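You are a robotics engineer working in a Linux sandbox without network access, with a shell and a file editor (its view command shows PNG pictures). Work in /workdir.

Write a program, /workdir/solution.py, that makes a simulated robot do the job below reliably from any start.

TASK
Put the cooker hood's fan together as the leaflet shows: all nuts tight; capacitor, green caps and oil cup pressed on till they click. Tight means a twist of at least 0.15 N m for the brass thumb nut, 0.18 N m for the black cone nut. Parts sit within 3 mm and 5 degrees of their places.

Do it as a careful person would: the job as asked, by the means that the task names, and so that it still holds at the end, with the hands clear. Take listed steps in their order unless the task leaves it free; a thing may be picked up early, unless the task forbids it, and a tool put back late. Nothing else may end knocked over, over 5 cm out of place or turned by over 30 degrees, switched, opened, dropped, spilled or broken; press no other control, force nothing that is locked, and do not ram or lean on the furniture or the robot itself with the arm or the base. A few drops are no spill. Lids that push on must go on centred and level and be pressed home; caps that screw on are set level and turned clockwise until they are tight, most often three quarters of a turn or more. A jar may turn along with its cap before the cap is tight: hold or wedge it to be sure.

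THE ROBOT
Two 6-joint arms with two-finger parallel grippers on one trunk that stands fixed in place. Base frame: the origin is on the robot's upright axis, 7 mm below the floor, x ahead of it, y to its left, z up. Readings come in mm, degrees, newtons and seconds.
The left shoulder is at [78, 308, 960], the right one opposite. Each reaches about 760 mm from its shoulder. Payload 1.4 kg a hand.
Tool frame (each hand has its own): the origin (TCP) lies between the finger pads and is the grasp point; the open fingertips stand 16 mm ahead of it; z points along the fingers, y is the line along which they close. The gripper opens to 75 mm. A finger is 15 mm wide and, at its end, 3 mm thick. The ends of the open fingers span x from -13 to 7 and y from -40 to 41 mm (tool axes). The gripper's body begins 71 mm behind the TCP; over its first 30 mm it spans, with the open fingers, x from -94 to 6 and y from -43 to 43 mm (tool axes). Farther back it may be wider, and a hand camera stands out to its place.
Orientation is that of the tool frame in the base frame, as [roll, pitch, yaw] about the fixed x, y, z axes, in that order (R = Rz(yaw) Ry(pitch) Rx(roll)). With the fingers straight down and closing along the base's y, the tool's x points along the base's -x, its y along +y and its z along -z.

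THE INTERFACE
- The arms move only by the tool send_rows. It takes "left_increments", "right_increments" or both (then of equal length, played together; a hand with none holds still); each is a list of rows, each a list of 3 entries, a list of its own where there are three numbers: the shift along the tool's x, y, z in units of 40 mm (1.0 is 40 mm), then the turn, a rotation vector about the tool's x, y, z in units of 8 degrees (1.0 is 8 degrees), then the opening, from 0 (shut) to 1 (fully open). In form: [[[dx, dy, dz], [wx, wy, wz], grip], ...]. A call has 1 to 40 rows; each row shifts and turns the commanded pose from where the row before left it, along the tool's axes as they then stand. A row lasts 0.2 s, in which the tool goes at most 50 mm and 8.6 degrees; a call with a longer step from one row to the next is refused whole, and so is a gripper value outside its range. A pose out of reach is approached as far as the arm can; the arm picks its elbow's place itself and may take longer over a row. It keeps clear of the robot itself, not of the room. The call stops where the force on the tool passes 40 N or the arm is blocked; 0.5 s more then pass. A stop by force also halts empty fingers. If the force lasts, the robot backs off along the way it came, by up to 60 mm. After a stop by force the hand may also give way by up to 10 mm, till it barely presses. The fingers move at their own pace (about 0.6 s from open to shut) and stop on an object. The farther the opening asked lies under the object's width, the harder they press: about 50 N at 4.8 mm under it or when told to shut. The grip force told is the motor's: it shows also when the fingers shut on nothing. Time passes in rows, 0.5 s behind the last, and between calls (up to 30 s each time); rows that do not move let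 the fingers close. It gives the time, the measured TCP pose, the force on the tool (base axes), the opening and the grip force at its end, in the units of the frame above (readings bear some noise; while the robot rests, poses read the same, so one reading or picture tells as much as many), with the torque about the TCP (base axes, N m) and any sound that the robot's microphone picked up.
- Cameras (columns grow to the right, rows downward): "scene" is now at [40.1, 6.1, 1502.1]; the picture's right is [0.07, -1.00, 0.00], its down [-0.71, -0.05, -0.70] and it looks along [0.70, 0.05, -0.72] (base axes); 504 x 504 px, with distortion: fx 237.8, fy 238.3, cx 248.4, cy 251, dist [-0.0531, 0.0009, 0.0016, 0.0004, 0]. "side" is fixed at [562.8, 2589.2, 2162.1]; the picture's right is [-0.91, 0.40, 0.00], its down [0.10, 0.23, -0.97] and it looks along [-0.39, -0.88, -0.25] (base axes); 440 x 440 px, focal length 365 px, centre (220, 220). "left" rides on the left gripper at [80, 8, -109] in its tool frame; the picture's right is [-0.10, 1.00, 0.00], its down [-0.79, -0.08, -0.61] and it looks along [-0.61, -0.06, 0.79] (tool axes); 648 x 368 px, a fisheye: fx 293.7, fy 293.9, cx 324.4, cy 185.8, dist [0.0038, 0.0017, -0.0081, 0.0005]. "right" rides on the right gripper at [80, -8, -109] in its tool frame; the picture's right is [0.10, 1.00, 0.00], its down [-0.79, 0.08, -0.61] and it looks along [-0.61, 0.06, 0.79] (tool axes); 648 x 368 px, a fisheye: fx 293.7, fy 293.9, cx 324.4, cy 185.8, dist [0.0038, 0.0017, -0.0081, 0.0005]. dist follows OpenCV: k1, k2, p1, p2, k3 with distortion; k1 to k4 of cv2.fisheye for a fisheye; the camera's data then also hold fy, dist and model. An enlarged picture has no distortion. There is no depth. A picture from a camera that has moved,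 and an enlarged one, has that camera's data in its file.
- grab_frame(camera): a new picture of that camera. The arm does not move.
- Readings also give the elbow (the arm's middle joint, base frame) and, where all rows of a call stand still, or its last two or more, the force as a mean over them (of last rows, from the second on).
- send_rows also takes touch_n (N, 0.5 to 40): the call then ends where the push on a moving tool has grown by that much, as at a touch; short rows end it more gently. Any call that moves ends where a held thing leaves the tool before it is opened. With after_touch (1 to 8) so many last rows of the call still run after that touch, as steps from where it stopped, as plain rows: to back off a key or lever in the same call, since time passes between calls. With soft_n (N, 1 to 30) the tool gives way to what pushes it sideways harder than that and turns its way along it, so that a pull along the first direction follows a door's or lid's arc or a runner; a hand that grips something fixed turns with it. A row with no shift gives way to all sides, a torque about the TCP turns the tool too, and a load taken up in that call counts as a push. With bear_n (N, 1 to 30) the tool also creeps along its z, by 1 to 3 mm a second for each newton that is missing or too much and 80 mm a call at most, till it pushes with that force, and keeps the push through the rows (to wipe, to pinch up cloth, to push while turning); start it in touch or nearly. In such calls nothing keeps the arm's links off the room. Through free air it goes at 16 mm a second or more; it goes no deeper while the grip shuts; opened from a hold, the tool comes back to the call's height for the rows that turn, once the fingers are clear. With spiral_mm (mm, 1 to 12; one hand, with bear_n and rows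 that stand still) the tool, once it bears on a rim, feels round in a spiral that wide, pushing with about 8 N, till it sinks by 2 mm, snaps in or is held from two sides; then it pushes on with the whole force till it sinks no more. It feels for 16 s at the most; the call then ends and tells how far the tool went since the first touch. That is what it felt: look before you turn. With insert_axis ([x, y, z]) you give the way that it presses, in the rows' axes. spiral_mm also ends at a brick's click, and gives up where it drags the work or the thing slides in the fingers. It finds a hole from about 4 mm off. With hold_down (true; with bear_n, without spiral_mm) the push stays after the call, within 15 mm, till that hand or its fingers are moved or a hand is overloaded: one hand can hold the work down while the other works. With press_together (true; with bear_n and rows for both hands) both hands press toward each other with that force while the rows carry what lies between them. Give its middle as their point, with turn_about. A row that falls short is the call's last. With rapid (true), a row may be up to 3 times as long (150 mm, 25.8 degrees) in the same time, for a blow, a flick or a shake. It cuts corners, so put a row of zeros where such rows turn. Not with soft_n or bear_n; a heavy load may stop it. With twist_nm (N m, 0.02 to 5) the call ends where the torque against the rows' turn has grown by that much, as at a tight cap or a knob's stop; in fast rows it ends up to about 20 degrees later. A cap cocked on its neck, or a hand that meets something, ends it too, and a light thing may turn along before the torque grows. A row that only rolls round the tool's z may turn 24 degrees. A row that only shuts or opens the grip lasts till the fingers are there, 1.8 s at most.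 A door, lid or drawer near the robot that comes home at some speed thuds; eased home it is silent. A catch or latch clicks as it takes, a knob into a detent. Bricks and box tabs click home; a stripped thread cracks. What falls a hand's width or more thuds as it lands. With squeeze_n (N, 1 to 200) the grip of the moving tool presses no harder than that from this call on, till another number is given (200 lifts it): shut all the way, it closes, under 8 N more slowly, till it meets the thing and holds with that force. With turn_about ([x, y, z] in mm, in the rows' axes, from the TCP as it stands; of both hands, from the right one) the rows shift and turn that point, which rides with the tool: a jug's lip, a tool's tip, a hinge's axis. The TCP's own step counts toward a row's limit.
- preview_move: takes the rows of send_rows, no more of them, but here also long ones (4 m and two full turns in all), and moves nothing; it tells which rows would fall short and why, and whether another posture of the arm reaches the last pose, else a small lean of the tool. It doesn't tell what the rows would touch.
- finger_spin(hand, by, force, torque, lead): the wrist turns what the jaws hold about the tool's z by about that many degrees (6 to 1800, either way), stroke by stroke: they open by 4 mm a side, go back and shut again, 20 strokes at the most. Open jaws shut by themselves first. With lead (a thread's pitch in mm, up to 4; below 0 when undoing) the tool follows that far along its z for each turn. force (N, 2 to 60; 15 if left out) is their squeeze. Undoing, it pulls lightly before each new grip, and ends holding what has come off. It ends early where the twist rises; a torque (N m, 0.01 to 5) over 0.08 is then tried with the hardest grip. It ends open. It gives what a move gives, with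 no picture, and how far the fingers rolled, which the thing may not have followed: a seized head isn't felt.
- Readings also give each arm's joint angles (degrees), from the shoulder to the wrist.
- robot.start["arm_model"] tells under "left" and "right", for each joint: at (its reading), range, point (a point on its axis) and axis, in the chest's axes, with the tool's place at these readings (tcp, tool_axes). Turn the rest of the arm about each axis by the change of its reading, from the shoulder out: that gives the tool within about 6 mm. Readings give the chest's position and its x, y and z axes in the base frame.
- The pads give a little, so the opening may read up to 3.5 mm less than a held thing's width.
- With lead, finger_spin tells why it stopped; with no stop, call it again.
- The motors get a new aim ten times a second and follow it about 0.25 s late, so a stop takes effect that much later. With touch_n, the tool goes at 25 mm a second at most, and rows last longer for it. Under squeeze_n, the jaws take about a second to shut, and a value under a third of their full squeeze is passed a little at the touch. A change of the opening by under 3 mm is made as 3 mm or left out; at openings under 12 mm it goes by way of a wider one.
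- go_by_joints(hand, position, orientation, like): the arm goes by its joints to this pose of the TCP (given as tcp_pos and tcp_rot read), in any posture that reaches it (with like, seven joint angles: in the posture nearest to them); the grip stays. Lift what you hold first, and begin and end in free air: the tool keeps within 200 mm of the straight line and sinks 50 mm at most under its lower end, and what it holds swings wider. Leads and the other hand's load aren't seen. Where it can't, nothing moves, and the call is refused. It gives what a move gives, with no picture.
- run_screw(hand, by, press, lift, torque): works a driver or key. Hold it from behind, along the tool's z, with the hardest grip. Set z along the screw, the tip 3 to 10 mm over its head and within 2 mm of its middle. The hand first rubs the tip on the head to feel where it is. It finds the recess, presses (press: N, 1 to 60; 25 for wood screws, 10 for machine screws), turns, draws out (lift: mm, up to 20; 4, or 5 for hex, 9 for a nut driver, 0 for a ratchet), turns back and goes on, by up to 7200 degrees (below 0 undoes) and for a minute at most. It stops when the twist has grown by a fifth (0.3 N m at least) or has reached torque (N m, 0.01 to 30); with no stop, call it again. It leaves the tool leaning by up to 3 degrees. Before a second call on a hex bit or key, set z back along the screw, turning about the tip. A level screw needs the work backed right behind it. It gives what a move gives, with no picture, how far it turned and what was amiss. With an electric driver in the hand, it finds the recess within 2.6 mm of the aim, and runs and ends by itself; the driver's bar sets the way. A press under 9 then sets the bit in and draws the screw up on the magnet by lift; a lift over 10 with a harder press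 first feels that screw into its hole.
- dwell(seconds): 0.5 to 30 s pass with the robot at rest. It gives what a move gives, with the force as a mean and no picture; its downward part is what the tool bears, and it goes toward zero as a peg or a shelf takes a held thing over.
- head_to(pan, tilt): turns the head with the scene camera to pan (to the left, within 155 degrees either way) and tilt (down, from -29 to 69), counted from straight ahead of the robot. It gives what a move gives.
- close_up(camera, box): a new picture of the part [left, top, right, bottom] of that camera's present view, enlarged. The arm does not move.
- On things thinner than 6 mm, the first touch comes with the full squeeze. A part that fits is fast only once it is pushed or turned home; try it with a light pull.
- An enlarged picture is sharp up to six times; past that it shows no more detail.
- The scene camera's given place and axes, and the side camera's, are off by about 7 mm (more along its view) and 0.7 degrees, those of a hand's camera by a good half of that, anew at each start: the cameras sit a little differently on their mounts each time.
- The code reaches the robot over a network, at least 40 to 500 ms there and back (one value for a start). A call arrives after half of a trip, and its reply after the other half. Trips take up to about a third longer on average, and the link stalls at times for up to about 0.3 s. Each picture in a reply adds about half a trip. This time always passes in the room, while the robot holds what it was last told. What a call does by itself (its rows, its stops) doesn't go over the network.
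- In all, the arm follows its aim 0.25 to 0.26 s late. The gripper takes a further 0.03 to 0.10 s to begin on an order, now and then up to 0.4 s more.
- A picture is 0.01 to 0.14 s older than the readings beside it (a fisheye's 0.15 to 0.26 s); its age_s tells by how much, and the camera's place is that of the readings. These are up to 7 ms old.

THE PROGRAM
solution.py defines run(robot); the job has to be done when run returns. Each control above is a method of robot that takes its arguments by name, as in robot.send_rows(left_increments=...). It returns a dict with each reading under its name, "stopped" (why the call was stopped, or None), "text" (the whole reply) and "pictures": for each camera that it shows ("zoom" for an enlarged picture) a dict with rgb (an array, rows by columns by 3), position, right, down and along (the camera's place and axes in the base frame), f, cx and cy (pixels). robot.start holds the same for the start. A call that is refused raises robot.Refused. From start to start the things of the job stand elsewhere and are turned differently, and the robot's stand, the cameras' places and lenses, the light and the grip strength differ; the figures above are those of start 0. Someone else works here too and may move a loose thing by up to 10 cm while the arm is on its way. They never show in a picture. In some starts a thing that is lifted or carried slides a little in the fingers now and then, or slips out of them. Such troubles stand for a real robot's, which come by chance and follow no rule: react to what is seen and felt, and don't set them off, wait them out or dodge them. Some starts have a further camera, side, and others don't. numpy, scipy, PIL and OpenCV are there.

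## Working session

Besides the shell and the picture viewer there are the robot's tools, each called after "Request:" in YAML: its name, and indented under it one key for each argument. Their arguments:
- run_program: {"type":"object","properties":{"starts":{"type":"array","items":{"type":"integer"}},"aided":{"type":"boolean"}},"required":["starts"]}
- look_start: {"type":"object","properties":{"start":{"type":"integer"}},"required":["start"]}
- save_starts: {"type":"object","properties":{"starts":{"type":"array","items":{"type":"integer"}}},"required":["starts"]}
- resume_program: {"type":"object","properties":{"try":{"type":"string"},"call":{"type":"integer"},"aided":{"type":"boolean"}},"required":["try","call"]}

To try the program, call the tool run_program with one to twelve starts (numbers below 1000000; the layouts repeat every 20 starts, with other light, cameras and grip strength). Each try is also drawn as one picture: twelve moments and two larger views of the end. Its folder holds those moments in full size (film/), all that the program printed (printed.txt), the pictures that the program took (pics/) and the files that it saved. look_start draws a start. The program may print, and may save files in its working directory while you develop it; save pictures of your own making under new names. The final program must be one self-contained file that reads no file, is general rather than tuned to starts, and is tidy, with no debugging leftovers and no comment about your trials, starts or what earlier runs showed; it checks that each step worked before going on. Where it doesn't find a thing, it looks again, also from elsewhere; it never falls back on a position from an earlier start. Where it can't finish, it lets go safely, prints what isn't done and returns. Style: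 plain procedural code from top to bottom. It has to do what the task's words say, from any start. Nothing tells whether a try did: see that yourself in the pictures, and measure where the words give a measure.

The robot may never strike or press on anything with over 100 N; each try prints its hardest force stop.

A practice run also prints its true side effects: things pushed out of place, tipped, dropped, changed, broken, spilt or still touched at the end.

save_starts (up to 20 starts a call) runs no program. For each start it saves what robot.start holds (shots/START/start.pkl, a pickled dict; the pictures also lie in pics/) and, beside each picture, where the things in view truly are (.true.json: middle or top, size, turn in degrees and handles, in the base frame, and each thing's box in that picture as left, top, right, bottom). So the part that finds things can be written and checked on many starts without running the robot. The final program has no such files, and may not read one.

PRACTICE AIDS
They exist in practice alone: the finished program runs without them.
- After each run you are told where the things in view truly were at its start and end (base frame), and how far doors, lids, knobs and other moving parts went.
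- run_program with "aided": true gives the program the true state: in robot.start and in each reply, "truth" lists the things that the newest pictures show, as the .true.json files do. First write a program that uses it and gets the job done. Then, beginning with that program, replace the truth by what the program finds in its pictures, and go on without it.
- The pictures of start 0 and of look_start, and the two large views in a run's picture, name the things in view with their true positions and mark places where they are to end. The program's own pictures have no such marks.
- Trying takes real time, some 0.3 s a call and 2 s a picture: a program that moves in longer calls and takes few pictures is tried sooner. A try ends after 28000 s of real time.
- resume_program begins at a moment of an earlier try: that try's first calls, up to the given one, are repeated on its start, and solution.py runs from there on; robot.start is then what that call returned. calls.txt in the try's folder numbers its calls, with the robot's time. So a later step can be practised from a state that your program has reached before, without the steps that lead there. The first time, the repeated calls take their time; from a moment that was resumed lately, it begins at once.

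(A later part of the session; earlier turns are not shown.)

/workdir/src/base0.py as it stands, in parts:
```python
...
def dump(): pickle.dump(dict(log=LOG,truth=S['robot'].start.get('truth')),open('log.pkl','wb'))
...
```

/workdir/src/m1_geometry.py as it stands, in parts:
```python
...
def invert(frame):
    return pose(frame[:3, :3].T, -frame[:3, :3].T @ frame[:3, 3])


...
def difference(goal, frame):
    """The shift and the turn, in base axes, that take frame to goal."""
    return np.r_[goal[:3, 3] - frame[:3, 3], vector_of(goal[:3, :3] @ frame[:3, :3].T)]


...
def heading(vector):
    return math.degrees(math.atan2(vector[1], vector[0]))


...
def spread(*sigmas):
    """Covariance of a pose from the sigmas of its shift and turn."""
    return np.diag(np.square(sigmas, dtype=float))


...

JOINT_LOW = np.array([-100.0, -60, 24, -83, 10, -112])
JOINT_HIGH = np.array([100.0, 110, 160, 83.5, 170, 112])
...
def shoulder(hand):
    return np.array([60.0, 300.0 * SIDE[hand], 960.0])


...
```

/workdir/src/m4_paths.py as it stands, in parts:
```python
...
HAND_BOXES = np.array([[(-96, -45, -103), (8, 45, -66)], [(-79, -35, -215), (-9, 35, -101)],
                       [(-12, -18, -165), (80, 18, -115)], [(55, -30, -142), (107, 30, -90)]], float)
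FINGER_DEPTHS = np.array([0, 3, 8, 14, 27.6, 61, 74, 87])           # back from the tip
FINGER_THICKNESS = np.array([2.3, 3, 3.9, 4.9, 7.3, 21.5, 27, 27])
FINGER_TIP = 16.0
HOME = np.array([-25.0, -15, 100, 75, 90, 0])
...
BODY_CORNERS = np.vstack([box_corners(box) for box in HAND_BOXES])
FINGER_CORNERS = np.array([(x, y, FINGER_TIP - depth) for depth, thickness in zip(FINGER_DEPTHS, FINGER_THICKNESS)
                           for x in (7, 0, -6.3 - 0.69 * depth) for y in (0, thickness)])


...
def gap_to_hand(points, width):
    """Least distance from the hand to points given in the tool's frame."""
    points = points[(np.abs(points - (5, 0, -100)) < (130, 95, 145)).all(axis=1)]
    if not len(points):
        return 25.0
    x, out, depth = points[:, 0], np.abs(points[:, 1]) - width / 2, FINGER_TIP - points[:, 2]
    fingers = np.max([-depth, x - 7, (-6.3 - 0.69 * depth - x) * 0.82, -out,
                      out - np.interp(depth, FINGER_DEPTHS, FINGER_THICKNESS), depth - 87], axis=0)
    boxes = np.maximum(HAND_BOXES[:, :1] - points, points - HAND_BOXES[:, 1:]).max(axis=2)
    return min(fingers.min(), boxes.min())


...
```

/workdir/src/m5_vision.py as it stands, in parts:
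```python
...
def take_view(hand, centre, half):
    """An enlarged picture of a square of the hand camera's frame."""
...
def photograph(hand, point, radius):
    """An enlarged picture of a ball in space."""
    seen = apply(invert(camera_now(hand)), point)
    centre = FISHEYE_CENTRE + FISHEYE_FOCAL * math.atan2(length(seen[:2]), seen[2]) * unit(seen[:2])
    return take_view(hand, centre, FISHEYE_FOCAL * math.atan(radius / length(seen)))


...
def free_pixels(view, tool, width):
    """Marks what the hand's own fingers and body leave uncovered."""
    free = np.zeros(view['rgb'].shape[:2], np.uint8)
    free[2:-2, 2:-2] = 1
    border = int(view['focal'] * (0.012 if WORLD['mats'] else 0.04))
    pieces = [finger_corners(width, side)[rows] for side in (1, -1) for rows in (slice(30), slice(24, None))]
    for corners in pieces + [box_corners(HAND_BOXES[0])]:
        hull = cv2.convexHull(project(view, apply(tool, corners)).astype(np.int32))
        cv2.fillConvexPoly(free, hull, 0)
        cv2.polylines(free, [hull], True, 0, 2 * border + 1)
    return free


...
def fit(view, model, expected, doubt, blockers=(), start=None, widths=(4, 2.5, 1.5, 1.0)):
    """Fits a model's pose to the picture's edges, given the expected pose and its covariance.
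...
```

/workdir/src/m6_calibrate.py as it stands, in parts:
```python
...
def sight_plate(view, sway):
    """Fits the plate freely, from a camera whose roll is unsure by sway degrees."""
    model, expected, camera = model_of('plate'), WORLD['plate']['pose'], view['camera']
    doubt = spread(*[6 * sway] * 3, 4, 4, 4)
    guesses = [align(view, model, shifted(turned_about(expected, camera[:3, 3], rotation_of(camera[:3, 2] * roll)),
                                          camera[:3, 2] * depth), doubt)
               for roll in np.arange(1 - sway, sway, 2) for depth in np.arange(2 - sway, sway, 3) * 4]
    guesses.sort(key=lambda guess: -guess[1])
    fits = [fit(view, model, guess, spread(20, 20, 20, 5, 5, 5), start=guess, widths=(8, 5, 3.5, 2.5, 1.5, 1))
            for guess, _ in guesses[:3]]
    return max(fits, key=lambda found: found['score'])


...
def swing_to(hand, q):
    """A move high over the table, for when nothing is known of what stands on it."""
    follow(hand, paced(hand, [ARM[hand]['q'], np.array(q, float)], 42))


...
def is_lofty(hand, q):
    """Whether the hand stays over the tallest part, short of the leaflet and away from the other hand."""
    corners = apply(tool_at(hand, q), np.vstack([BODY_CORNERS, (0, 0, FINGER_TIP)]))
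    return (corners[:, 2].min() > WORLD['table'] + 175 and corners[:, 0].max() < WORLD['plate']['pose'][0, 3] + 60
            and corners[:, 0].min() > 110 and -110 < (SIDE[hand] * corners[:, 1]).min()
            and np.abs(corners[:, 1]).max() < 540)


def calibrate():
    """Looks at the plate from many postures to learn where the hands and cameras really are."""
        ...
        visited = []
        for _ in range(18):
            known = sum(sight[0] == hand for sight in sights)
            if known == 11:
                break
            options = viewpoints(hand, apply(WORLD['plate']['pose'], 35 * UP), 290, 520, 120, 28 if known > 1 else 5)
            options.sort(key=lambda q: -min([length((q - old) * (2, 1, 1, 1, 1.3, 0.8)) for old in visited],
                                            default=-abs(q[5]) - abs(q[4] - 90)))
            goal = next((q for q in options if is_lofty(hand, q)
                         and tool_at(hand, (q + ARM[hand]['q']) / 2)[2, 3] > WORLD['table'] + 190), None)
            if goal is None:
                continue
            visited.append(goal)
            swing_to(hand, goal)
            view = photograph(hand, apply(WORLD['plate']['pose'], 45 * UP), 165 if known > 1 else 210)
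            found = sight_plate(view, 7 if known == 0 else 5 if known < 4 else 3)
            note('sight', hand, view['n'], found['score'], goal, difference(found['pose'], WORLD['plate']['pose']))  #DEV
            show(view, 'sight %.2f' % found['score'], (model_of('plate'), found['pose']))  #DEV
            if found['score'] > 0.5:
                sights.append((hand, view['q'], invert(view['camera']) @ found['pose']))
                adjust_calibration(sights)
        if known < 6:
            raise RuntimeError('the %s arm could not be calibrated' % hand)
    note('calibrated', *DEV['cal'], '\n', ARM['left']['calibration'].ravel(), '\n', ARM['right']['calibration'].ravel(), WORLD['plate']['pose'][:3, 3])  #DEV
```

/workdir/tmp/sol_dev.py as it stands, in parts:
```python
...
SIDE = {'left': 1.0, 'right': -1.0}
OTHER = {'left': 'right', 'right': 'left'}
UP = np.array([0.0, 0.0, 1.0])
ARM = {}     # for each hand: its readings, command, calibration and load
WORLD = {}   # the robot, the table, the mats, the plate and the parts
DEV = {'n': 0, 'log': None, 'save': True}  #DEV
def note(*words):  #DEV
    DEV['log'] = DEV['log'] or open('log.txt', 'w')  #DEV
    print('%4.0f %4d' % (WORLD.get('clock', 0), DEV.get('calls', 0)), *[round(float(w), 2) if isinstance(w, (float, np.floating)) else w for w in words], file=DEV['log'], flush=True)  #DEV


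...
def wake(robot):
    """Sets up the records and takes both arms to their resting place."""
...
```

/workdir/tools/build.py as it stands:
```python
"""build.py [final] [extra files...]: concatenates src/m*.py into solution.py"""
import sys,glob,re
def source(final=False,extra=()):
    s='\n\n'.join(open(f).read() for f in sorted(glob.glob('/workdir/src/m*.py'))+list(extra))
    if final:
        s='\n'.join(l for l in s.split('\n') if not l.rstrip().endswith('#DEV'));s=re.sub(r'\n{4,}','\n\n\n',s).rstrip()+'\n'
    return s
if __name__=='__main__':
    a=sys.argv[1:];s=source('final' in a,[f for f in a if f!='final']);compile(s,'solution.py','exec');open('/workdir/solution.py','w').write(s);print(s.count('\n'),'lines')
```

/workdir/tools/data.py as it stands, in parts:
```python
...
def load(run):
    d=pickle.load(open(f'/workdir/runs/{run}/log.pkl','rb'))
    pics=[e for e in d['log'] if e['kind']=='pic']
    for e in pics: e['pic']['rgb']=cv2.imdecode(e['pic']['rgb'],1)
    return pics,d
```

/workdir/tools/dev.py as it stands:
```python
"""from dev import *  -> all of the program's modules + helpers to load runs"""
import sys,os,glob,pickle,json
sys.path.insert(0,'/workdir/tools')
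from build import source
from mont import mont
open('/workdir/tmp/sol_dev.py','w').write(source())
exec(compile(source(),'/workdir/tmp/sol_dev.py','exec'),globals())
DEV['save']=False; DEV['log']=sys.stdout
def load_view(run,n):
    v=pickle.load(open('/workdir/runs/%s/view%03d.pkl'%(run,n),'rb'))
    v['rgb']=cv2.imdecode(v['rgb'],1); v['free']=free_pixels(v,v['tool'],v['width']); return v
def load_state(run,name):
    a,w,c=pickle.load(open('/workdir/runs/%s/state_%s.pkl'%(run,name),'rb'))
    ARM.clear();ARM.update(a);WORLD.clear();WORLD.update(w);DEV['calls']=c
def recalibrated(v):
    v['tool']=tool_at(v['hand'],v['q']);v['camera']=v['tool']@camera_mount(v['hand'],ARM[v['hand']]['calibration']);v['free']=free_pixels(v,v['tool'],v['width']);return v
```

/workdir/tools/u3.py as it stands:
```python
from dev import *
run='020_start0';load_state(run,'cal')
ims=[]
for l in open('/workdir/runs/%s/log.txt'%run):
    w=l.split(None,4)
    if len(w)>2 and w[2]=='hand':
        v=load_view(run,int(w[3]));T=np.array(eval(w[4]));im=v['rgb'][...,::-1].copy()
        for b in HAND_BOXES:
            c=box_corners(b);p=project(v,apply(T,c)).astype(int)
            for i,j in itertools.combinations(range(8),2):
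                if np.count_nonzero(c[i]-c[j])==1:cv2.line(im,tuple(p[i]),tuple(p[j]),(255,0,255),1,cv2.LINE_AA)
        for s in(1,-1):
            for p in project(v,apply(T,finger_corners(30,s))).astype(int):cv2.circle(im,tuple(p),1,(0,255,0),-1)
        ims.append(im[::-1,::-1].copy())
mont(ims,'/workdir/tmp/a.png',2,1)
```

Request:
resume_program:
  try: "020_start0"
  call: 53

```text
start 0: the program ran to its end; ended at 185 s after 27 calls; force stops 0; side effects: none; picture: runs/022_start0/film.png
truly, at the start (base frame, mm): fan back plate middle [544.0, 72.0, 812.0], turned -88.0 degrees; fan motor middle [473.0, -179.0, 794.0], turned -84.0 degrees; rubber mount middle [342.0, 222.0, 753.0], turned -1.0 degrees; rubber mount middle [308.0, 516.0, 753.0], turned 102.0 degrees; rubber mount middle [396.0, 344.0, 763.0], turned 98.0 degrees; white shaft spacer middle [420.0, -320.0, 763.0], turned -28.0 degrees; fan impeller middle [618.0, -148.0, 778.0], turned 107.0 degrees; fan housing middle [526.0, 424.0, 818.0], turned -84.0 degrees; grease guard middle [686.0, -360.0, 778.0], turned -135.0 degrees; brass thumb nut middle [357.0, 481.0, 766.0], turned -172.0 degrees; brass thumb nut middle [444.0, 562.0, 756.0], turned -107.0 degrees; brass thumb nut middle [380.0, 442.0, 766.0], turned 92.0 degrees; black cone nut middle [416.0, -430.0, 767.0], turned -109.0 degrees; green push cap middle [408.0, 195.0, 755.0], turned 5.0 degrees; green push cap middle [638.0, 298.0, 766.0], turned -145.0 degrees; green push cap middle [320.0, 377.0, 756.0], turned 121.0 degrees
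truly, at the end (base frame, mm): fan back plate middle [544.0, 72.0, 812.0], turned -88.0 degrees; fan motor middle [473.0, -179.0, 794.0], turned -84.0 degrees; rubber mount middle [342.0, 222.0, 753.0], turned -1.0 degrees; rubber mount middle [308.0, 516.0, 753.0], turned 102.0 degrees; rubber mount middle [396.0, 344.0, 763.0], turned 98.0 degrees; fan impeller middle [618.0, -148.0, 778.0], turned 107.0 degrees; fan housing middle [526.0, 424.0, 818.0], turned -84.0 degrees; grease guard middle [686.0, -360.0, 778.0], turned -135.0 degrees; brass thumb nut middle [357.0, 481.0, 766.0], turned -172.0 degrees; brass thumb nut middle [444.0, 562.0, 756.0], turned -107.0 degrees; brass thumb nut middle [380.0, 442.0, 766.0], turned 92.0 degrees; green push cap middle [408.0, 195.0, 755.0], turned 5.0 degrees; green push cap middle [638.0, 298.0, 766.0], turned -145.0 degrees; green push cap middle [320.0, 377.0, 756.0], turned 121.0 degrees; black capacitor middle [711.0, -244.0, 766.0], turned -77.0 degrees; yellow board middle [497.0, 386.0, 752.0], turned -84.0 degrees
```

```bash
cd /workdir && grep -v ' hand ' runs/022_start0/log.txt | grep -v '^right_'; cd tools; sed -i "s/run='020_start0';load_state(run,'cal')/load_state('020_start0','cal');run='022_start0'/" u3.py; python3 u3.py
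```

```text
 136   55 at [ 32.59  45.04  44.99  77.36 102.58 -56.05]
 136   55 ([32.6, 45.0, 0.0, 45.0, 77.2, 102.6, -56.1], [-0.1, -0.0, 960.1], [[1.0, 0.0, 0.0], [0.0, 1.0, 0.0], [0.0, 0.0, 1.0]])
 136   56 [ 32.57  45.    45.07  77.29 102.46 -56.04] 0.79 [ 0.6  -0.18  0.22  0.15 -0.02  0.03]
 140   57 at [ 33.2   56.89  26.82  79.63 102.79 -56.27]
 140   57 clock: 141.1
left_tcp_pos: [533.9, 78.5, 961.8]
left_tcp_rot: [159.8, -1.5, 92.7]
left_contact_force: [2.3, -0.5, 0.4]
left_mean force: [1.69, -1.42, 0.67]
left_wrist_torque: [-0.01, 0.0, 0.0]
left_width: 75.0
left_gripper_force: 0.1
left_joint angles: [33.1, 56.8, 0.0, 27.6, 79.7, 102.8, -56.3]
left_elbow: [261.9, 169.0, 1103.9]
chest position: [-0.1, -0.0, 960.1]
chest axes: [[1.0, 0.0, 0.0], [0.0, 1.0, 0.0], [0.0, 0.0, 1.0]]
head pan, tilt: [4.1, 45.8]
 140   58 [ 33.22  56.94  27.4   79.88 102.76 -56.27] 0.73 [-4.06 -2.2   4.7   0.05 -0.34 -0.26]
 144   59 at [ 32.58  44.07  46.32  75.42 102.58 -56.72]
 144   59 ([32.6, 44.1, 0.0, 46.3, 75.4, 102.6, -56.7], [-0.1, -0.0, 960.1], [[1.0, 0.0, 0.0], [0.0, 1.0, 0.0], [0.0, 0.0, 1.0]])
 144   60 [ 32.59  44.08  46.3   75.51 102.46 -56.69] 0.78 [ 0.62 -0.47  0.29  0.14 -0.04 -0.01]
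 149   61 at [32.93 45.52 25.81 82.22 90.33 -0.33]
 149   61 ([32.8, 45.5, 0.0, 25.8, 82.2, 90.3, -0.3], [-0.1, -0.0, 960.1], [[1.0, 0.0, 0.0], [0.0, 1.0, 0.0], [0.0, 0.0, 1.0]])
 149   62 [32.95 45.68 25.46 82.47 90.34 -0.28] 0.74 [-4.04 -1.72  3.35  0.19 -0.18 -0.07]
 153   63 at [32.35 62.11 45.35 40.55 89.88 -0.11]
 153   63 ([32.4, 62.1, 0.0, 45.4, 40.6, 89.9, -0.1], [-0.1, -0.0, 960.1], [[1.0, 0.0, 0.0], [0.0, 1.0, 0.0], [0.0, 0.0, 1.0]])
 153   64 [32.36 62.08 45.34 40.69 89.85 -0.1 ] 0.75 [ 0.98 -0.33  1.2  -0.03 -0.01  0.11]
```

View /workdir/tmp/a.png

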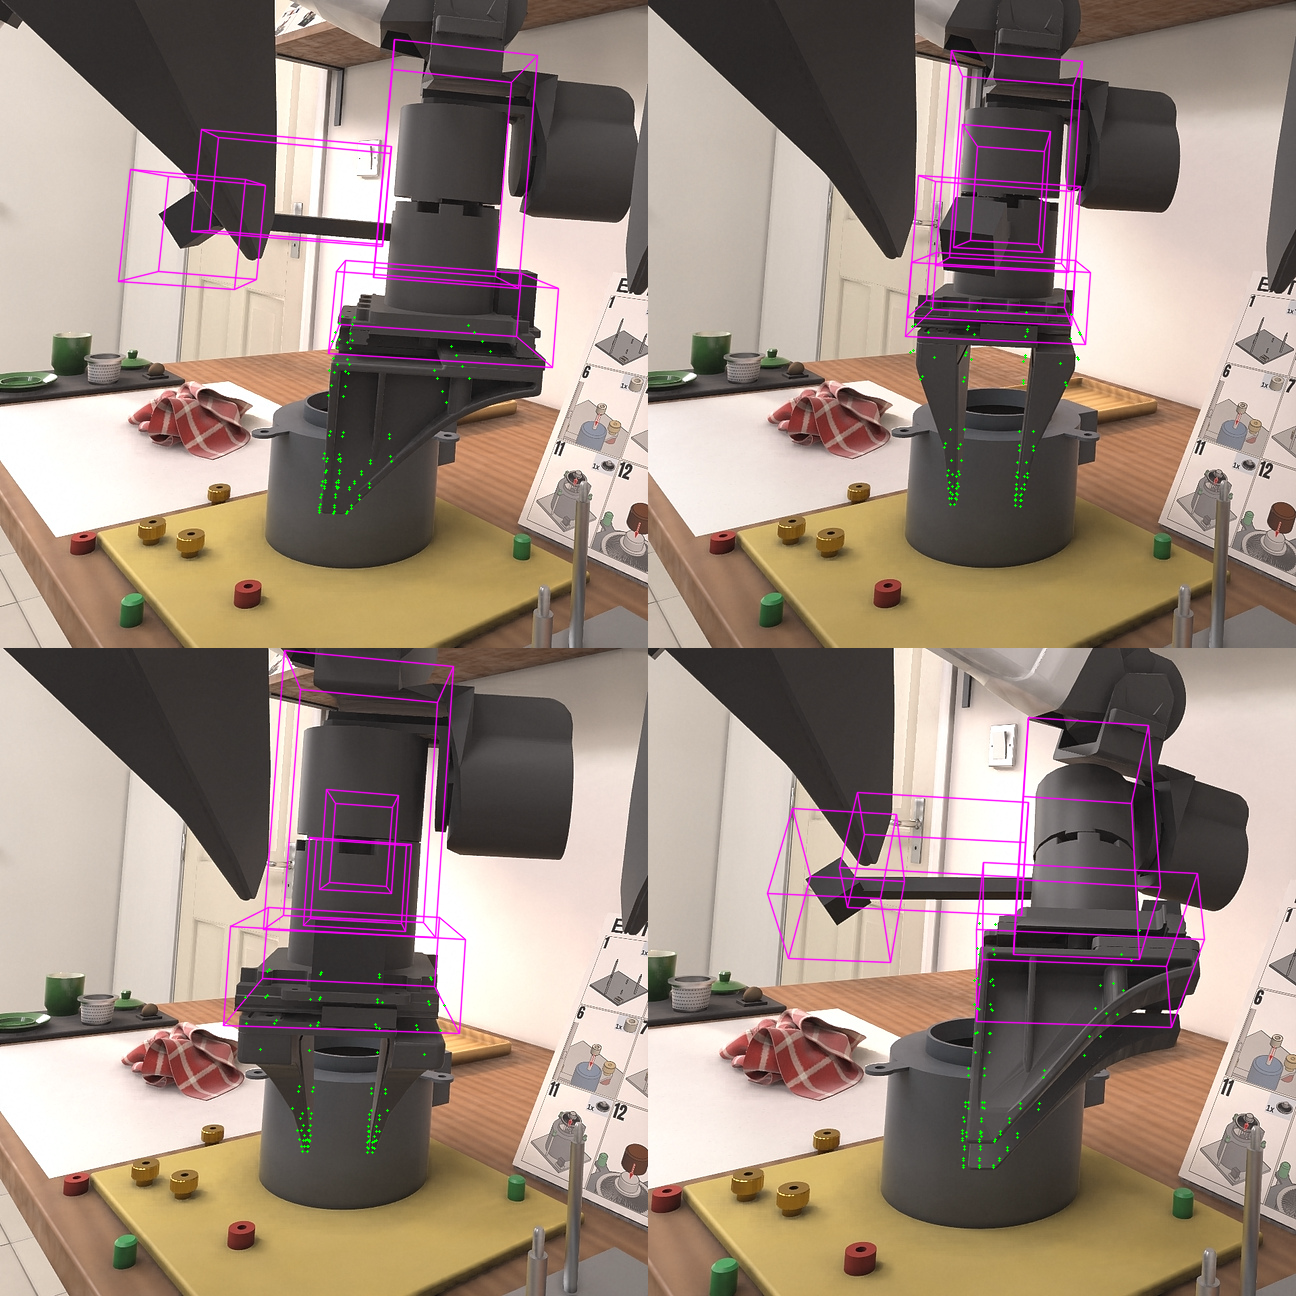

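```bash
cd /workdir
python3 - <<'EOF'
import re
p='/workdir/src/m4_paths.py';s=open(p).read()
s=s.replace("""                       [(-12, -18, -165), (80, 18, -115)], [(55, -30, -142), (107, 30, -90)]], float)
FINGER_DEPTHS = np.array([0, 3, 8, 14, 27.6, 61, 74, 87])           # back from the tip
FINGER_THICKNESS = np.array([2.3, 3, 3.9, 4.9, 7.3, 21.5, 27, 27])
""","""                       [(-12, -15, -128), (80, 15, -112)], [(65, -27, -140), (107, 27, -97)]], float)
FINGER_DEPTHS = np.array([0, 3, 8, 14, 27.6, 56, 66, 73, 87])           # back from the tip
FINGER_THICKNESS = np.array([2.3, 3, 3.9, 4.9, 7.3, 19.4, 23.6, 27, 27])
FINGER_BACK = np.array([-6.3, -8.4, -11.8, -16, -25.3, -45, -59, -93, -93])
""")
s=s.replace("""FINGER_CORNERS = np.array([(x, y, FINGER_TIP - depth) for depth, thickness in zip(FINGER_DEPTHS, FINGER_THICKNESS)
                           for x in (7, 0, -6.3 - 0.69 * depth) for y in (0, thickness)])""",
"""FINGER_CORNERS = np.array([(x, y, FINGER_TIP - depth)
                           for depth, thickness, back in zip(FINGER_DEPTHS, FINGER_THICKNESS, FINGER_BACK)
                           for x in (7, 0, back) for y in (0, thickness)])""")
s=s.replace("(-6.3 - 0.69 * depth - x) * 0.82","(np.interp(depth, FINGER_DEPTHS, FINGER_BACK) - x) * 0.82")
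open(p,'w').write(s)
p='/workdir/src/m1_geometry.py';s=open(p).read()
s=s.replace("[-100.0, -60, 24,","[-100.0, -60, 37,");open(p,'w').write(s)
p='/workdir/src/m5_vision.py';s=open(p).read()
s=s.replace("(slice(30), slice(24, None))]","(slice(30), slice(24, 42), slice(36, 54))]");open(p,'w').write(s)
p='/workdir/src/m6_calibrate.py';s=open(p).read()
s=s.replace("""    fits = [fit(view, model, guess, spread(20, 20, 20, 5, 5, 5), start=guess, widths=(8, 5, 3.5, 2.5, 1.5, 1))
            for guess, _ in guesses[:3]]
""","""    fits = [fit(view, model, guess, spread(20, 20, 20, 5, 5, 5), start=guess, widths=(8, 5, 3.5, 2.5, 1.5, 1)[first:])
            for guess, _ in guesses[:3] for first in (0, 3)]
""")
s=s.replace("""            goal = next((q for q in options if is_lofty(hand, q)
""","""            goal = next((q for q in options if q[2] > 48 and is_lofty(hand, q)
""")
s=s.replace("""    note('calibrated',""","""    DEV['sights'] = sights  #DEV
    note('calibrated',""")
open(p,'w').write(s)
EOF
cat > tmp/x.py <<'EOF'
def save_state(name):
    pickle.dump((ARM,{k:v for k,v in WORLD.items() if k!='robot'},DEV['calls']),open('state_%s.pkl'%name,'wb'))
def run(robot):
    wake(robot);calibrate();note('cpu',time.process_time());save_state('cal')
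    plate=WORLD['plate']['pose'][:3,3];far=[]
    for hand in ('right','left'):
        swing_to(OTHER[hand],HOME)
        ends=[-SIDE[hand]*heading(p-shoulder(hand)) for p in (plate,plate+(-130,SIDE[hand]*500,0))]
        for row,n in (((-25,112,82),3),((10,75,82),4),((38,44,82),4)):
            for slew in np.linspace(*ends,n):
                swing_to(hand,[slew,*row,90,0]);v=take_view(hand,(324,0),150);note('survey',v['n'])
            ends.reverse()
    save_state('survey')
    for hand in ('left','right'):
        swing_to(OTHER[hand],HOME);swing_to(hand,HOME)
        slew=-SIDE[hand]*heading(plate-shoulder(hand))
        for q3 in (65,55,48,42,37,32,27):
            swing_to(hand,[slew,56-q3*.55,q3,82,90,0])
            v=photograph(hand,plate+45*UP,165);f=sight_plate(v,3)
            far.append((hand,v['q'],invert(v['camera'])@f['pose']));note('far',hand,v['q'][2],f['score'],difference(f['pose'],WORLD['plate']['pose']))
    pickle.dump((DEV['sights'],far),open('sights.pkl','wb'))
    swing_to('right',[0,-15,100,-40,90,0]);swing_to('left',[0,-15,100,-40,90,0])
    try:robot.head_to(pan=150,tilt=-29)
    except Exception:pass
EOF
python3 tools/build.py tmp/x.py
```

```text
1090 lines
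```

Request:
run_program:
  starts: [0,1,2,3,4,5,6,7,8,9]

```text
start 0: the program ran to its end; ended at 257 s after 134 calls; force stops 0; side effects: none; picture: runs/023_start0/film.png
truly, at the start (base frame, mm): fan back plate middle [544.0, 72.0, 812.0], turned -88.0 degrees; fan motor middle [473.0, -179.0, 794.0], turned -84.0 degrees; rubber mount middle [342.0, 222.0, 753.0], turned -1.0 degrees; rubber mount middle [308.0, 516.0, 753.0], turned 102.0 degrees; rubber mount middle [396.0, 344.0, 763.0], turned 98.0 degrees; white shaft spacer middle [420.0, -320.0, 763.0], turned -28.0 degrees; fan impeller middle [618.0, -148.0, 778.0], turned 107.0 degrees; fan housing middle [526.0, 424.0, 818.0], turned -84.0 degrees; grease guard middle [686.0, -360.0, 778.0], turned -135.0 degrees; brass thumb nut middle [357.0, 481.0, 766.0], turned -172.0 degrees; brass thumb nut middle [444.0, 562.0, 756.0], turned -107.0 degrees; brass thumb nut middle [380.0, 442.0, 766.0], turned 92.0 degrees; black cone nut middle [416.0, -430.0, 767.0], turned -109.0 degrees; green push cap middle [408.0, 195.0, 755.0], turned 5.0 degrees; green push cap middle [638.0, 298.0, 766.0], turned -145.0 degrees; green push cap middle [320.0, 377.0, 756.0], turned 121.0 degrees
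truly, at the end (base frame, mm): fan back plate middle [544.0, 72.0, 812.0], turned -88.0 degrees; fan motor middle [473.0, -179.0, 794.0], turned -84.0 degrees; rubber mount middle [342.0, 222.0, 753.0], turned -1.0 degrees; rubber mount middle [308.0, 516.0, 753.0], turned 102.0 degrees; rubber mount middle [396.0, 344.0, 763.0], turned 98.0 degrees; white shaft spacer middle [420.0, -320.0, 763.0], turned -28.0 degrees; fan impeller middle [618.0, -148.0, 778.0], turned 107.0 degrees; fan housing middle [526.0, 424.0, 818.0], turned -84.0 degrees; grease guard middle [686.0, -360.0, 778.0], turned -135.0 degrees; brass thumb nut middle [357.0, 481.0, 766.0], turned -172.0 degrees; brass thumb nut middle [444.0, 562.0, 756.0], turned -107.0 degrees; brass thumb nut middle [380.0, 442.0, 766.0], turned 92.0 degrees; black cone nut middle [416.0, -430.0, 767.0], turned -109.0 degrees; green push cap middle [408.0, 195.0, 755.0], turned 5.0 degrees; green push cap middle [638.0, 298.0, 766.0], turned -145.0 degrees; green push cap middle [320.0, 377.0, 756.0], turned 121.0 degrees

start 1: the program ran to its end; ended at 210 s after 134 calls; force stops 0; side effects: none; picture: runs/023_start1/film.png
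truly, at the start (base frame, mm): fan back plate middle [546.0, 50.0, 815.0], turned -85.0 degrees; fan motor middle [381.0, -194.0, 796.0], turned -93.0 degrees; rubber mount middle [612.0, 204.0, 766.0], turned 41.0 degrees; rubber mount middle [432.0, 223.0, 766.0], turned 62.0 degrees; rubber mount middle [379.0, 311.0, 766.0], turned 169.0 degrees; white shaft spacer middle [400.0, -452.0, 756.0], turned -110.0 degrees; fan impeller middle [596.0, -145.0, 781.0], turned 7.0 degrees; fan housing middle [519.0, 390.0, 821.0], turned -87.0 degrees; grease guard middle [700.0, -364.0, 779.0], turned 108.0 degrees; brass thumb nut middle [355.0, 365.0, 769.0], turned -87.0 degrees; brass thumb nut middle [369.0, 481.0, 769.0], turned -84.0 degrees; brass thumb nut middle [413.0, 540.0, 759.0], turned 91.0 degrees; black cone nut middle [398.0, -374.0, 775.0], turned 111.0 degrees; green push cap middle [316.0, 409.0, 759.0], turned 28.0 degrees; green push cap middle [314.0, 340.0, 759.0], turned -44.0 degrees; green push cap middle [622.0, 241.0, 769.0], turned 83.0 degrees
truly, at the end (base frame, mm): fan back plate middle [546.0, 50.0, 815.0], turned -85.0 degrees; fan motor middle [381.0, -194.0, 796.0], turned -93.0 degrees; rubber mount middle [612.0, 204.0, 766.0], turned 41.0 degrees; rubber mount middle [432.0, 223.0, 766.0], turned 62.0 degrees; rubber mount middle [379.0, 311.0, 766.0], turned 169.0 degrees; white shaft spacer middle [400.0, -452.0, 756.0], turned -110.0 degrees; fan impeller middle [596.0, -145.0, 781.0], turned 7.0 degrees; fan housing middle [519.0, 390.0, 821.0], turned -87.0 degrees; grease guard middle [700.0, -364.0, 779.0], turned 108.0 degrees; brass thumb nut middle [355.0, 365.0, 769.0], turned -87.0 degrees; brass thumb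 nut middle [369.0, 481.0, 769.0], turned -84.0 degrees; brass thumb nut middle [413.0, 540.0, 759.0], turned 91.0 degrees; black cone nut middle [398.0, -374.0, 775.0], turned 111.0 degrees; green push cap middle [316.0, 409.0, 759.0], turned 28.0 degrees; green push cap middle [314.0, 340.0, 759.0], turned -44.0 degrees; green push cap middle [622.0, 241.0, 769.0], turned 83.0 degrees

start 2: the program ran to its end; ended at 255 s after 134 calls; force stops 0; side effects: none; picture: runs/023_start2/film.png
truly, at the start (base frame, mm): fan back plate middle [557.0, 152.0, 798.0], turned -89.0 degrees; fan motor middle [390.0, -98.0, 779.0], turned 30.0 degrees; rubber mount middle [433.0, 353.0, 749.0], turned -106.0 degrees; rubber mount middle [378.0, 271.0, 739.0], turned 160.0 degrees; rubber mount middle [536.0, 435.0, 749.0], turned 45.0 degrees; white shaft spacer middle [522.0, -152.0, 749.0], turned 67.0 degrees; fan impeller middle [639.0, -59.0, 764.0], turned -102.0 degrees; fan housing middle [534.0, 592.0, 804.0], turned -177.0 degrees; grease guard middle [709.0, -239.0, 764.0], turned 132.0 degrees; brass thumb nut middle [392.0, 624.0, 742.0], turned -51.0 degrees; brass thumb nut middle [476.0, 436.0, 752.0], turned -39.0 degrees; brass thumb nut middle [584.0, 440.0, 752.0], turned -74.0 degrees; black cone nut middle [522.0, -96.0, 758.0], turned -18.0 degrees; green push cap middle [424.0, 401.0, 752.0], turned 93.0 degrees; green push cap middle [400.0, 319.0, 752.0], turned -104.0 degrees; green push cap middle [650.0, 370.0, 752.0], turned 34.0 degrees
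truly, at the end (base frame, mm): fan back plate middle [557.0, 152.0, 798.0], turned -89.0 degrees; fan motor middle [390.0, -98.0, 779.0], turned 30.0 degrees; rubber mount middle [433.0, 353.0, 749.0], turned -106.0 degrees; rubber mount middle [378.0, 271.0, 739.0], turned 160.0 degrees; rubber mount middle [536.0, 435.0, 749.0], turned 45.0 degrees; white shaft spacer middle [522.0, -152.0, 749.0], turned 67.0 degrees; fan impeller middle [639.0, -59.0, 764.0], turned -102.0 degrees; fan housing middle [534.0, 592.0, 804.0], turned -177.0 degrees; grease guard middle [709.0, -239.0, 764.0], turned 132.0 degrees; brass thumb nut middle [392.0, 624.0, 742.0], turned -51.0 degrees; brass thumb nut middle [476.0, 436.0, 752.0], turned -39.0 degrees; brass thumb nut middle [584.0, 440.0, 752.0], turned -74.0 degrees; black cone nut middle [522.0, -96.0, 758.0], turned -18.0 degrees; green push cap middle [424.0, 401.0, 752.0], turned 93.0 degrees; green push cap middle [400.0, 319.0, 752.0], turned -104.0 degrees; green push cap middle [650.0, 370.0, 752.0], turned 34.0 degrees

start 3: the program ran to its end; ended at 221 s after 134 calls; force stops 0; side effects: none; picture: runs/023_start3/film.png
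truly, at the start (base frame, mm): fan back plate middle [517.0, -14.0, 814.0], turned -86.0 degrees; fan motor middle [366.0, -259.0, 796.0], turned 54.0 degrees; rubber mount middle [314.0, 131.0, 758.0], turned -85.0 degrees; rubber mount middle [494.0, 131.0, 765.0], turned 179.0 degrees; rubber mount middle [433.0, 464.0, 755.0], turned 95.0 degrees; white shaft spacer middle [578.0, -346.0, 765.0], turned 101.0 degrees; fan impeller middle [585.0, -257.0, 780.0], turned -90.0 degrees; fan housing middle [513.0, 323.0, 820.0], turned -88.0 degrees; grease guard middle [682.0, -461.0, 777.0], turned 36.0 degrees; brass thumb nut middle [343.0, 275.0, 768.0], turned -24.0 degrees; brass thumb nut middle [387.0, 481.0, 758.0], turned 109.0 degrees; brass thumb nut middle [324.0, 345.0, 768.0], turned -129.0 degrees; black cone nut middle [411.0, -518.0, 768.0], turned -64.0 degrees; green push cap middle [359.0, 174.0, 768.0], turned 123.0 degrees; green push cap middle [605.0, 174.0, 768.0], turned -16.0 degrees; green push cap middle [340.0, 223.0, 768.0], turned -105.0 degrees
truly, at the end (base frame, mm): fan back plate middle [517.0, -14.0, 814.0], turned -86.0 degrees; fan motor middle [366.0, -259.0, 796.0], turned 54.0 degrees; rubber mount middle [314.0, 131.0, 758.0], turned -85.0 degrees; rubber mount middle [494.0, 131.0, 765.0], turned 179.0 degrees; rubber mount middle [433.0, 464.0, 755.0], turned 95.0 degrees; white shaft spacer middle [578.0, -346.0, 765.0], turned 101.0 degrees; fan impeller middle [585.0, -257.0, 780.0], turned -90.0 degrees; fan housing middle [513.0, 323.0, 820.0], turned -88.0 degrees; grease guard middle [682.0, -461.0, 777.0], turned 36.0 degrees; brass thumb nut middle [343.0, 275.0, 768.0], turned -24.0 degrees; brass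 thumb nut middle [387.0, 481.0, 758.0], turned 109.0 degrees; brass thumb nut middle [324.0, 345.0, 768.0], turned -129.0 degrees; black cone nut middle [411.0, -518.0, 768.0], turned -64.0 degrees; green push cap middle [359.0, 174.0, 768.0], turned 123.0 degrees; green push cap middle [605.0, 174.0, 768.0], turned -16.0 degrees; green push cap middle [340.0, 223.0, 768.0], turned -105.0 degrees

start 4: the program ran to its end; ended at 241 s after 134 calls; force stops 0; side effects: none; picture: runs/023_start4/film.png
truly, at the start (base frame, mm): fan back plate middle [502.0, 215.0, 812.0], turned -79.0 degrees; fan motor middle [458.0, -35.0, 794.0], turned -78.0 degrees; rubber mount middle [292.0, 313.0, 753.0], turned -115.0 degrees; rubber mount middle [278.0, 372.0, 753.0], turned 106.0 degrees; rubber mount middle [305.0, 464.0, 763.0], turned -78.0 degrees; white shaft spacer middle [415.0, -289.0, 753.0], turned -166.0 degrees; fan impeller middle [626.0, 11.0, 778.0], turned -78.0 degrees; fan housing middle [454.0, 565.0, 818.0], turned -78.0 degrees; grease guard middle [704.0, -120.0, 778.0], turned 97.0 degrees; brass thumb nut middle [295.0, 517.0, 766.0], turned -78.0 degrees; brass thumb nut middle [284.0, 568.0, 766.0], turned -78.0 degrees; brass thumb nut middle [274.0, 619.0, 766.0], turned -78.0 degrees; black cone nut middle [427.0, -154.0, 772.0], turned 32.0 degrees; green push cap middle [365.0, 369.0, 766.0], turned 94.0 degrees; green push cap middle [479.0, 338.0, 756.0], turned -5.0 degrees; green push cap middle [452.0, 433.0, 766.0], turned 53.0 degrees
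truly, at the end (base frame, mm): fan back plate middle [502.0, 215.0, 812.0], turned -79.0 degrees; fan motor middle [458.0, -35.0, 794.0], turned -78.0 degrees; rubber mount middle [292.0, 313.0, 753.0], turned -115.0 degrees; rubber mount middle [278.0, 372.0, 753.0], turned 106.0 degrees; rubber mount middle [305.0, 464.0, 763.0], turned -78.0 degrees; white shaft spacer middle [415.0, -289.0, 753.0], turned -166.0 degrees; fan impeller middle [626.0, 11.0, 778.0], turned -78.0 degrees; fan housing middle [454.0, 565.0, 818.0], turned -78.0 degrees; grease guard middle [704.0, -120.0, 778.0], turned 97.0 degrees; brass thumb nut middle [295.0, 517.0, 766.0], turned -78.0 degrees; brass thumb nut middle [284.0, 568.0, 766.0], turned -78.0 degrees; brass thumb nut middle [274.0, 619.0, 766.0], turned -78.0 degrees; black cone nut middle [427.0, -154.0, 772.0], turned 32.0 degrees; green push cap middle [365.0, 369.0, 766.0], turned 94.0 degrees; green push cap middle [479.0, 338.0, 756.0], turned -5.0 degrees; green push cap middle [452.0, 433.0, 766.0], turned 53.0 degrees

start 5: the program ran to its end; ended at 242 s after 134 calls; force stops 0; side effects: none; picture: runs/023_start5/film.png
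truly, at the start (base frame, mm): fan back plate middle [427.0, 80.0, 804.0], turned 100.0 degrees; fan motor middle [375.0, -165.0, 786.0], turned -81.0 degrees; rubber mount middle [179.0, 528.0, 745.0], turned 58.0 degrees; rubber mount middle [293.0, 225.0, 755.0], turned -69.0 degrees; rubber mount middle [275.0, 390.0, 755.0], turned 38.0 degrees; white shaft spacer middle [399.0, -352.0, 755.0], turned -63.0 degrees; fan impeller middle [547.0, -102.0, 770.0], turned -83.0 degrees; fan housing middle [444.0, 504.0, 810.0], turned 4.0 degrees; grease guard middle [663.0, -328.0, 767.0], turned -171.0 degrees; brass thumb nut middle [259.0, 539.0, 748.0], turned -57.0 degrees; brass thumb nut middle [236.0, 436.0, 758.0], turned -82.0 degrees; brass thumb nut middle [297.0, 469.0, 758.0], turned -120.0 degrees; black cone nut middle [333.0, -290.0, 764.0], turned 166.0 degrees; green push cap middle [581.0, 257.0, 747.0], turned 89.0 degrees; green push cap middle [323.0, 278.0, 758.0], turned 114.0 degrees; green push cap middle [450.0, 292.0, 758.0], turned 19.0 degrees
truly, at the end (base frame, mm): fan back plate middle [427.0, 80.0, 804.0], turned 100.0 degrees; fan motor middle [375.0, -165.0, 786.0], turned -81.0 degrees; rubber mount middle [179.0, 528.0, 745.0], turned 58.0 degrees; rubber mount middle [293.0, 225.0, 755.0], turned -69.0 degrees; rubber mount middle [275.0, 390.0, 755.0], turned 38.0 degrees; white shaft spacer middle [399.0, -352.0, 755.0], turned -63.0 degrees; fan impeller middle [547.0, -102.0, 770.0], turned -83.0 degrees; fan housing middle [444.0, 504.0, 810.0], turned 4.0 degrees; grease guard middle [663.0, -328.0, 767.0], turned -171.0 degrees; brass thumb nut middle [259.0, 539.0, 748.0], turned -57.0 degrees; brass thumb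 nut middle [236.0, 436.0, 758.0], turned -82.0 degrees; brass thumb nut middle [297.0, 469.0, 758.0], turned -120.0 degrees; black cone nut middle [333.0, -290.0, 764.0], turned 166.0 degrees; green push cap middle [581.0, 257.0, 747.0], turned 89.0 degrees; green push cap middle [323.0, 278.0, 758.0], turned 114.0 degrees; green push cap middle [450.0, 292.0, 758.0], turned 19.0 degrees

start 6: the program ran to its end; ended at 227 s after 134 calls; force stops 0; side effects: none; picture: runs/023_start6/film.png
truly, at the start (base frame, mm): fan back plate middle [511.0, 121.0, 799.0], turned -76.0 degrees; fan motor middle [456.0, -117.0, 781.0], turned -166.0 degrees; rubber mount middle [513.0, 301.0, 750.0], turned -32.0 degrees; rubber mount middle [325.0, 294.0, 750.0], turned 155.0 degrees; rubber mount middle [281.0, 481.0, 750.0], turned 30.0 degrees; white shaft spacer middle [585.0, -364.0, 740.0], turned 141.0 degrees; fan impeller middle [613.0, -70.0, 765.0], turned -74.0 degrees; fan housing middle [474.0, 523.0, 805.0], turned 101.0 degrees; grease guard middle [722.0, -310.0, 762.0], turned -110.0 degrees; brass thumb nut middle [256.0, 577.0, 743.0], turned 87.0 degrees; brass thumb nut middle [282.0, 425.0, 753.0], turned -48.0 degrees; brass thumb nut middle [355.0, 365.0, 753.0], turned 156.0 degrees; black cone nut middle [518.0, -283.0, 759.0], turned 15.0 degrees; green push cap middle [262.0, 234.0, 743.0], turned 159.0 degrees; green push cap middle [566.0, 349.0, 753.0], turned -141.0 degrees; green push cap middle [488.0, 359.0, 753.0], turned 142.0 degrees
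truly, at the end (base frame, mm): fan back plate middle [511.0, 121.0, 799.0], turned -76.0 degrees; fan motor middle [456.0, -117.0, 781.0], turned -166.0 degrees; rubber mount middle [513.0, 301.0, 750.0], turned -32.0 degrees; rubber mount middle [325.0, 294.0, 750.0], turned 155.0 degrees; rubber mount middle [281.0, 481.0, 750.0], turned 30.0 degrees; white shaft spacer middle [585.0, -364.0, 740.0], turned 141.0 degrees; fan impeller middle [613.0, -70.0, 765.0], turned -74.0 degrees; fan housing middle [474.0, 523.0, 805.0], turned 101.0 degrees; grease guard middle [722.0, -310.0, 762.0], turned -110.0 degrees; brass thumb nut middle [256.0, 577.0, 743.0], turned 87.0 degrees; brass thumb nut middle [282.0, 425.0, 753.0], turned -48.0 degrees; brass thumb nut middle [355.0, 365.0, 753.0], turned 156.0 degrees; black cone nut middle [518.0, -283.0, 759.0], turned 15.0 degrees; green push cap middle [262.0, 234.0, 743.0], turned 159.0 degrees; green push cap middle [566.0, 349.0, 753.0], turned -141.0 degrees; green push cap middle [488.0, 359.0, 753.0], turned 142.0 degrees

start 7: the program ran to its end; ended at 253 s after 134 calls; force stops 0; side effects: none; picture: runs/023_start7/film.png
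truly, at the start (base frame, mm): fan back plate middle [581.0, -62.0, 797.0], turned -99.0 degrees; fan motor middle [464.0, -303.0, 778.0], turned -45.0 degrees; rubber mount middle [417.0, 285.0, 741.0], turned 85.0 degrees; rubber mount middle [423.0, 113.0, 748.0], turned 141.0 degrees; rubber mount middle [475.0, 286.0, 748.0], turned 176.0 degrees; white shaft spacer middle [360.0, -454.0, 741.0], turned -75.0 degrees; fan impeller middle [629.0, -284.0, 763.0], turned -94.0 degrees; fan housing middle [621.0, 288.0, 803.0], turned -94.0 degrees; grease guard middle [619.0, -484.0, 763.0], turned 102.0 degrees; brass thumb nut middle [462.0, 437.0, 742.0], turned -92.0 degrees; brass thumb nut middle [474.0, 350.0, 751.0], turned 131.0 degrees; brass thumb nut middle [531.0, 453.0, 741.0], turned -22.0 degrees; black cone nut middle [502.0, -536.0, 751.0], turned -41.0 degrees; green push cap middle [453.0, 199.0, 751.0], turned -71.0 degrees; green push cap middle [408.0, 183.0, 741.0], turned 53.0 degrees; green push cap middle [673.0, 107.0, 751.0], turned 95.0 degrees
truly, at the end (base frame, mm): fan back plate middle [581.0, -62.0, 797.0], turned -99.0 degrees; fan motor middle [464.0, -303.0, 778.0], turned -45.0 degrees; rubber mount middle [417.0, 285.0, 741.0], turned 85.0 degrees; rubber mount middle [423.0, 113.0, 748.0], turned 141.0 degrees; rubber mount middle [475.0, 286.0, 748.0], turned 176.0 degrees; fan impeller middle [629.0, -284.0, 763.0], turned -94.0 degrees; fan housing middle [621.0, 288.0, 803.0], turned -94.0 degrees; grease guard middle [619.0, -484.0, 763.0], turned 102.0 degrees; brass thumb nut middle [462.0, 437.0, 742.0], turned -92.0 degrees; brass thumb nut middle [474.0, 350.0, 751.0], turned 131.0 degrees; brass thumb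 nut middle [531.0, 453.0, 741.0], turned -22.0 degrees; black cone nut middle [502.0, -536.0, 751.0], turned -41.0 degrees; green push cap middle [453.0, 199.0, 751.0], turned -71.0 degrees; green push cap middle [408.0, 183.0, 741.0], turned 53.0 degrees; green push cap middle [673.0, 107.0, 751.0], turned 95.0 degrees; brown oil cup middle [412.0, -532.0, 752.0], turned -107.0 degrees

start 8: the program ran to its end; ended at 221 s after 134 calls; force stops 0; side effects: none; picture: runs/023_start8/film.png
truly, at the start (base frame, mm): fan back plate middle [521.0, 174.0, 796.0], turned 179.0 degrees; fan motor middle [419.0, -76.0, 778.0], turned -92.0 degrees; rubber mount middle [364.0, 300.0, 737.0], turned -126.0 degrees; rubber mount middle [630.0, 329.0, 747.0], turned -10.0 degrees; rubber mount middle [405.0, 453.0, 747.0], turned -91.0 degrees; white shaft spacer middle [494.0, -171.0, 747.0], turned 177.0 degrees; fan impeller middle [581.0, -54.0, 762.0], turned 15.0 degrees; fan housing middle [577.0, 561.0, 802.0], turned 75.0 degrees; grease guard middle [492.0, -326.0, 761.0], turned 82.0 degrees; brass thumb nut middle [406.0, 507.0, 750.0], turned -91.0 degrees; brass thumb nut middle [407.0, 559.0, 750.0], turned -91.0 degrees; brass thumb nut middle [392.0, 641.0, 750.0], turned 137.0 degrees; black cone nut middle [434.0, -187.0, 756.0], turned -92.0 degrees; green push cap middle [484.0, 355.0, 750.0], turned -91.0 degrees; green push cap middle [366.0, 584.0, 740.0], turned 47.0 degrees; green push cap middle [676.0, 329.0, 750.0], turned -121.0 degrees
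truly, at the end (base frame, mm): fan back plate middle [521.0, 174.0, 796.0], turned 179.0 degrees; fan motor middle [419.0, -76.0, 778.0], turned -92.0 degrees; rubber mount middle [364.0, 300.0, 737.0], turned -126.0 degrees; rubber mount middle [630.0, 329.0, 747.0], turned -10.0 degrees; rubber mount middle [405.0, 453.0, 747.0], turned -91.0 degrees; white shaft spacer middle [494.0, -171.0, 747.0], turned 177.0 degrees; fan impeller middle [581.0, -54.0, 762.0], turned 15.0 degrees; fan housing middle [577.0, 561.0, 802.0], turned 75.0 degrees; grease guard middle [492.0, -326.0, 761.0], turned 82.0 degrees; brass thumb nut middle [406.0, 507.0, 750.0], turned -91.0 degrees; brass thumb nut middle [407.0, 559.0, 750.0], turned -91.0 degrees; brass thumb nut middle [392.0, 641.0, 750.0], turned 137.0 degrees; black cone nut middle [434.0, -187.0, 756.0], turned -92.0 degrees; green push cap middle [484.0, 355.0, 750.0], turned -91.0 degrees; green push cap middle [366.0, 584.0, 740.0], turned 47.0 degrees; green push cap middle [676.0, 329.0, 750.0], turned -121.0 degrees

start 9: the program ran to its end; ended at 235 s after 134 calls; force stops 0; side effects: none; picture: runs/023_start9/film.png
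truly, at the start (base frame, mm): fan back plate middle [541.0, 111.0, 799.0], turned -90.0 degrees; fan motor middle [466.0, -127.0, 780.0], turned 175.0 degrees; rubber mount middle [481.0, 274.0, 750.0], turned 2.0 degrees; rubber mount middle [627.0, 320.0, 750.0], turned 33.0 degrees; rubber mount middle [369.0, 365.0, 750.0], turned -85.0 degrees; white shaft spacer middle [395.0, -361.0, 740.0], turned 28.0 degrees; fan impeller middle [639.0, -119.0, 765.0], turned -86.0 degrees; fan housing middle [517.0, 486.0, 805.0], turned -97.0 degrees; grease guard middle [661.0, -324.0, 765.0], turned -145.0 degrees; brass thumb nut middle [364.0, 419.0, 753.0], turned -85.0 degrees; brass thumb nut middle [359.0, 471.0, 753.0], turned -85.0 degrees; brass thumb nut middle [348.0, 589.0, 743.0], turned -74.0 degrees; black cone nut middle [385.0, -254.0, 749.0], turned -118.0 degrees; green push cap middle [539.0, 317.0, 753.0], turned -95.0 degrees; green push cap middle [320.0, 385.0, 743.0], turned -125.0 degrees; green push cap middle [338.0, 239.0, 743.0], turned 159.0 degrees
truly, at the end (base frame, mm): fan back plate middle [541.0, 111.0, 799.0], turned -90.0 degrees; fan motor middle [466.0, -127.0, 780.0], turned 175.0 degrees; rubber mount middle [481.0, 274.0, 750.0], turned 2.0 degrees; rubber mount middle [627.0, 320.0, 750.0], turned 33.0 degrees; rubber mount middle [369.0, 365.0, 750.0], turned -85.0 degrees; white shaft spacer middle [395.0, -361.0, 740.0], turned 28.0 degrees; fan impeller middle [639.0, -119.0, 765.0], turned -86.0 degrees; fan housing middle [517.0, 486.0, 805.0], turned -97.0 degrees; grease guard middle [661.0, -324.0, 765.0], turned -145.0 degrees; brass thumb nut middle [364.0, 419.0, 753.0], turned -85.0 degrees; brass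 thumb nut middle [359.0, 471.0, 753.0], turned -85.0 degrees; brass thumb nut middle [348.0, 589.0, 743.0], turned -74.0 degrees; black cone nut middle [385.0, -254.0, 749.0], turned -118.0 degrees; green push cap middle [539.0, 317.0, 753.0], turned -95.0 degrees; green push cap middle [320.0, 385.0, 743.0], turned -125.0 degrees; green push cap middle [338.0, 239.0, 743.0], turned 159.0 degrees
```

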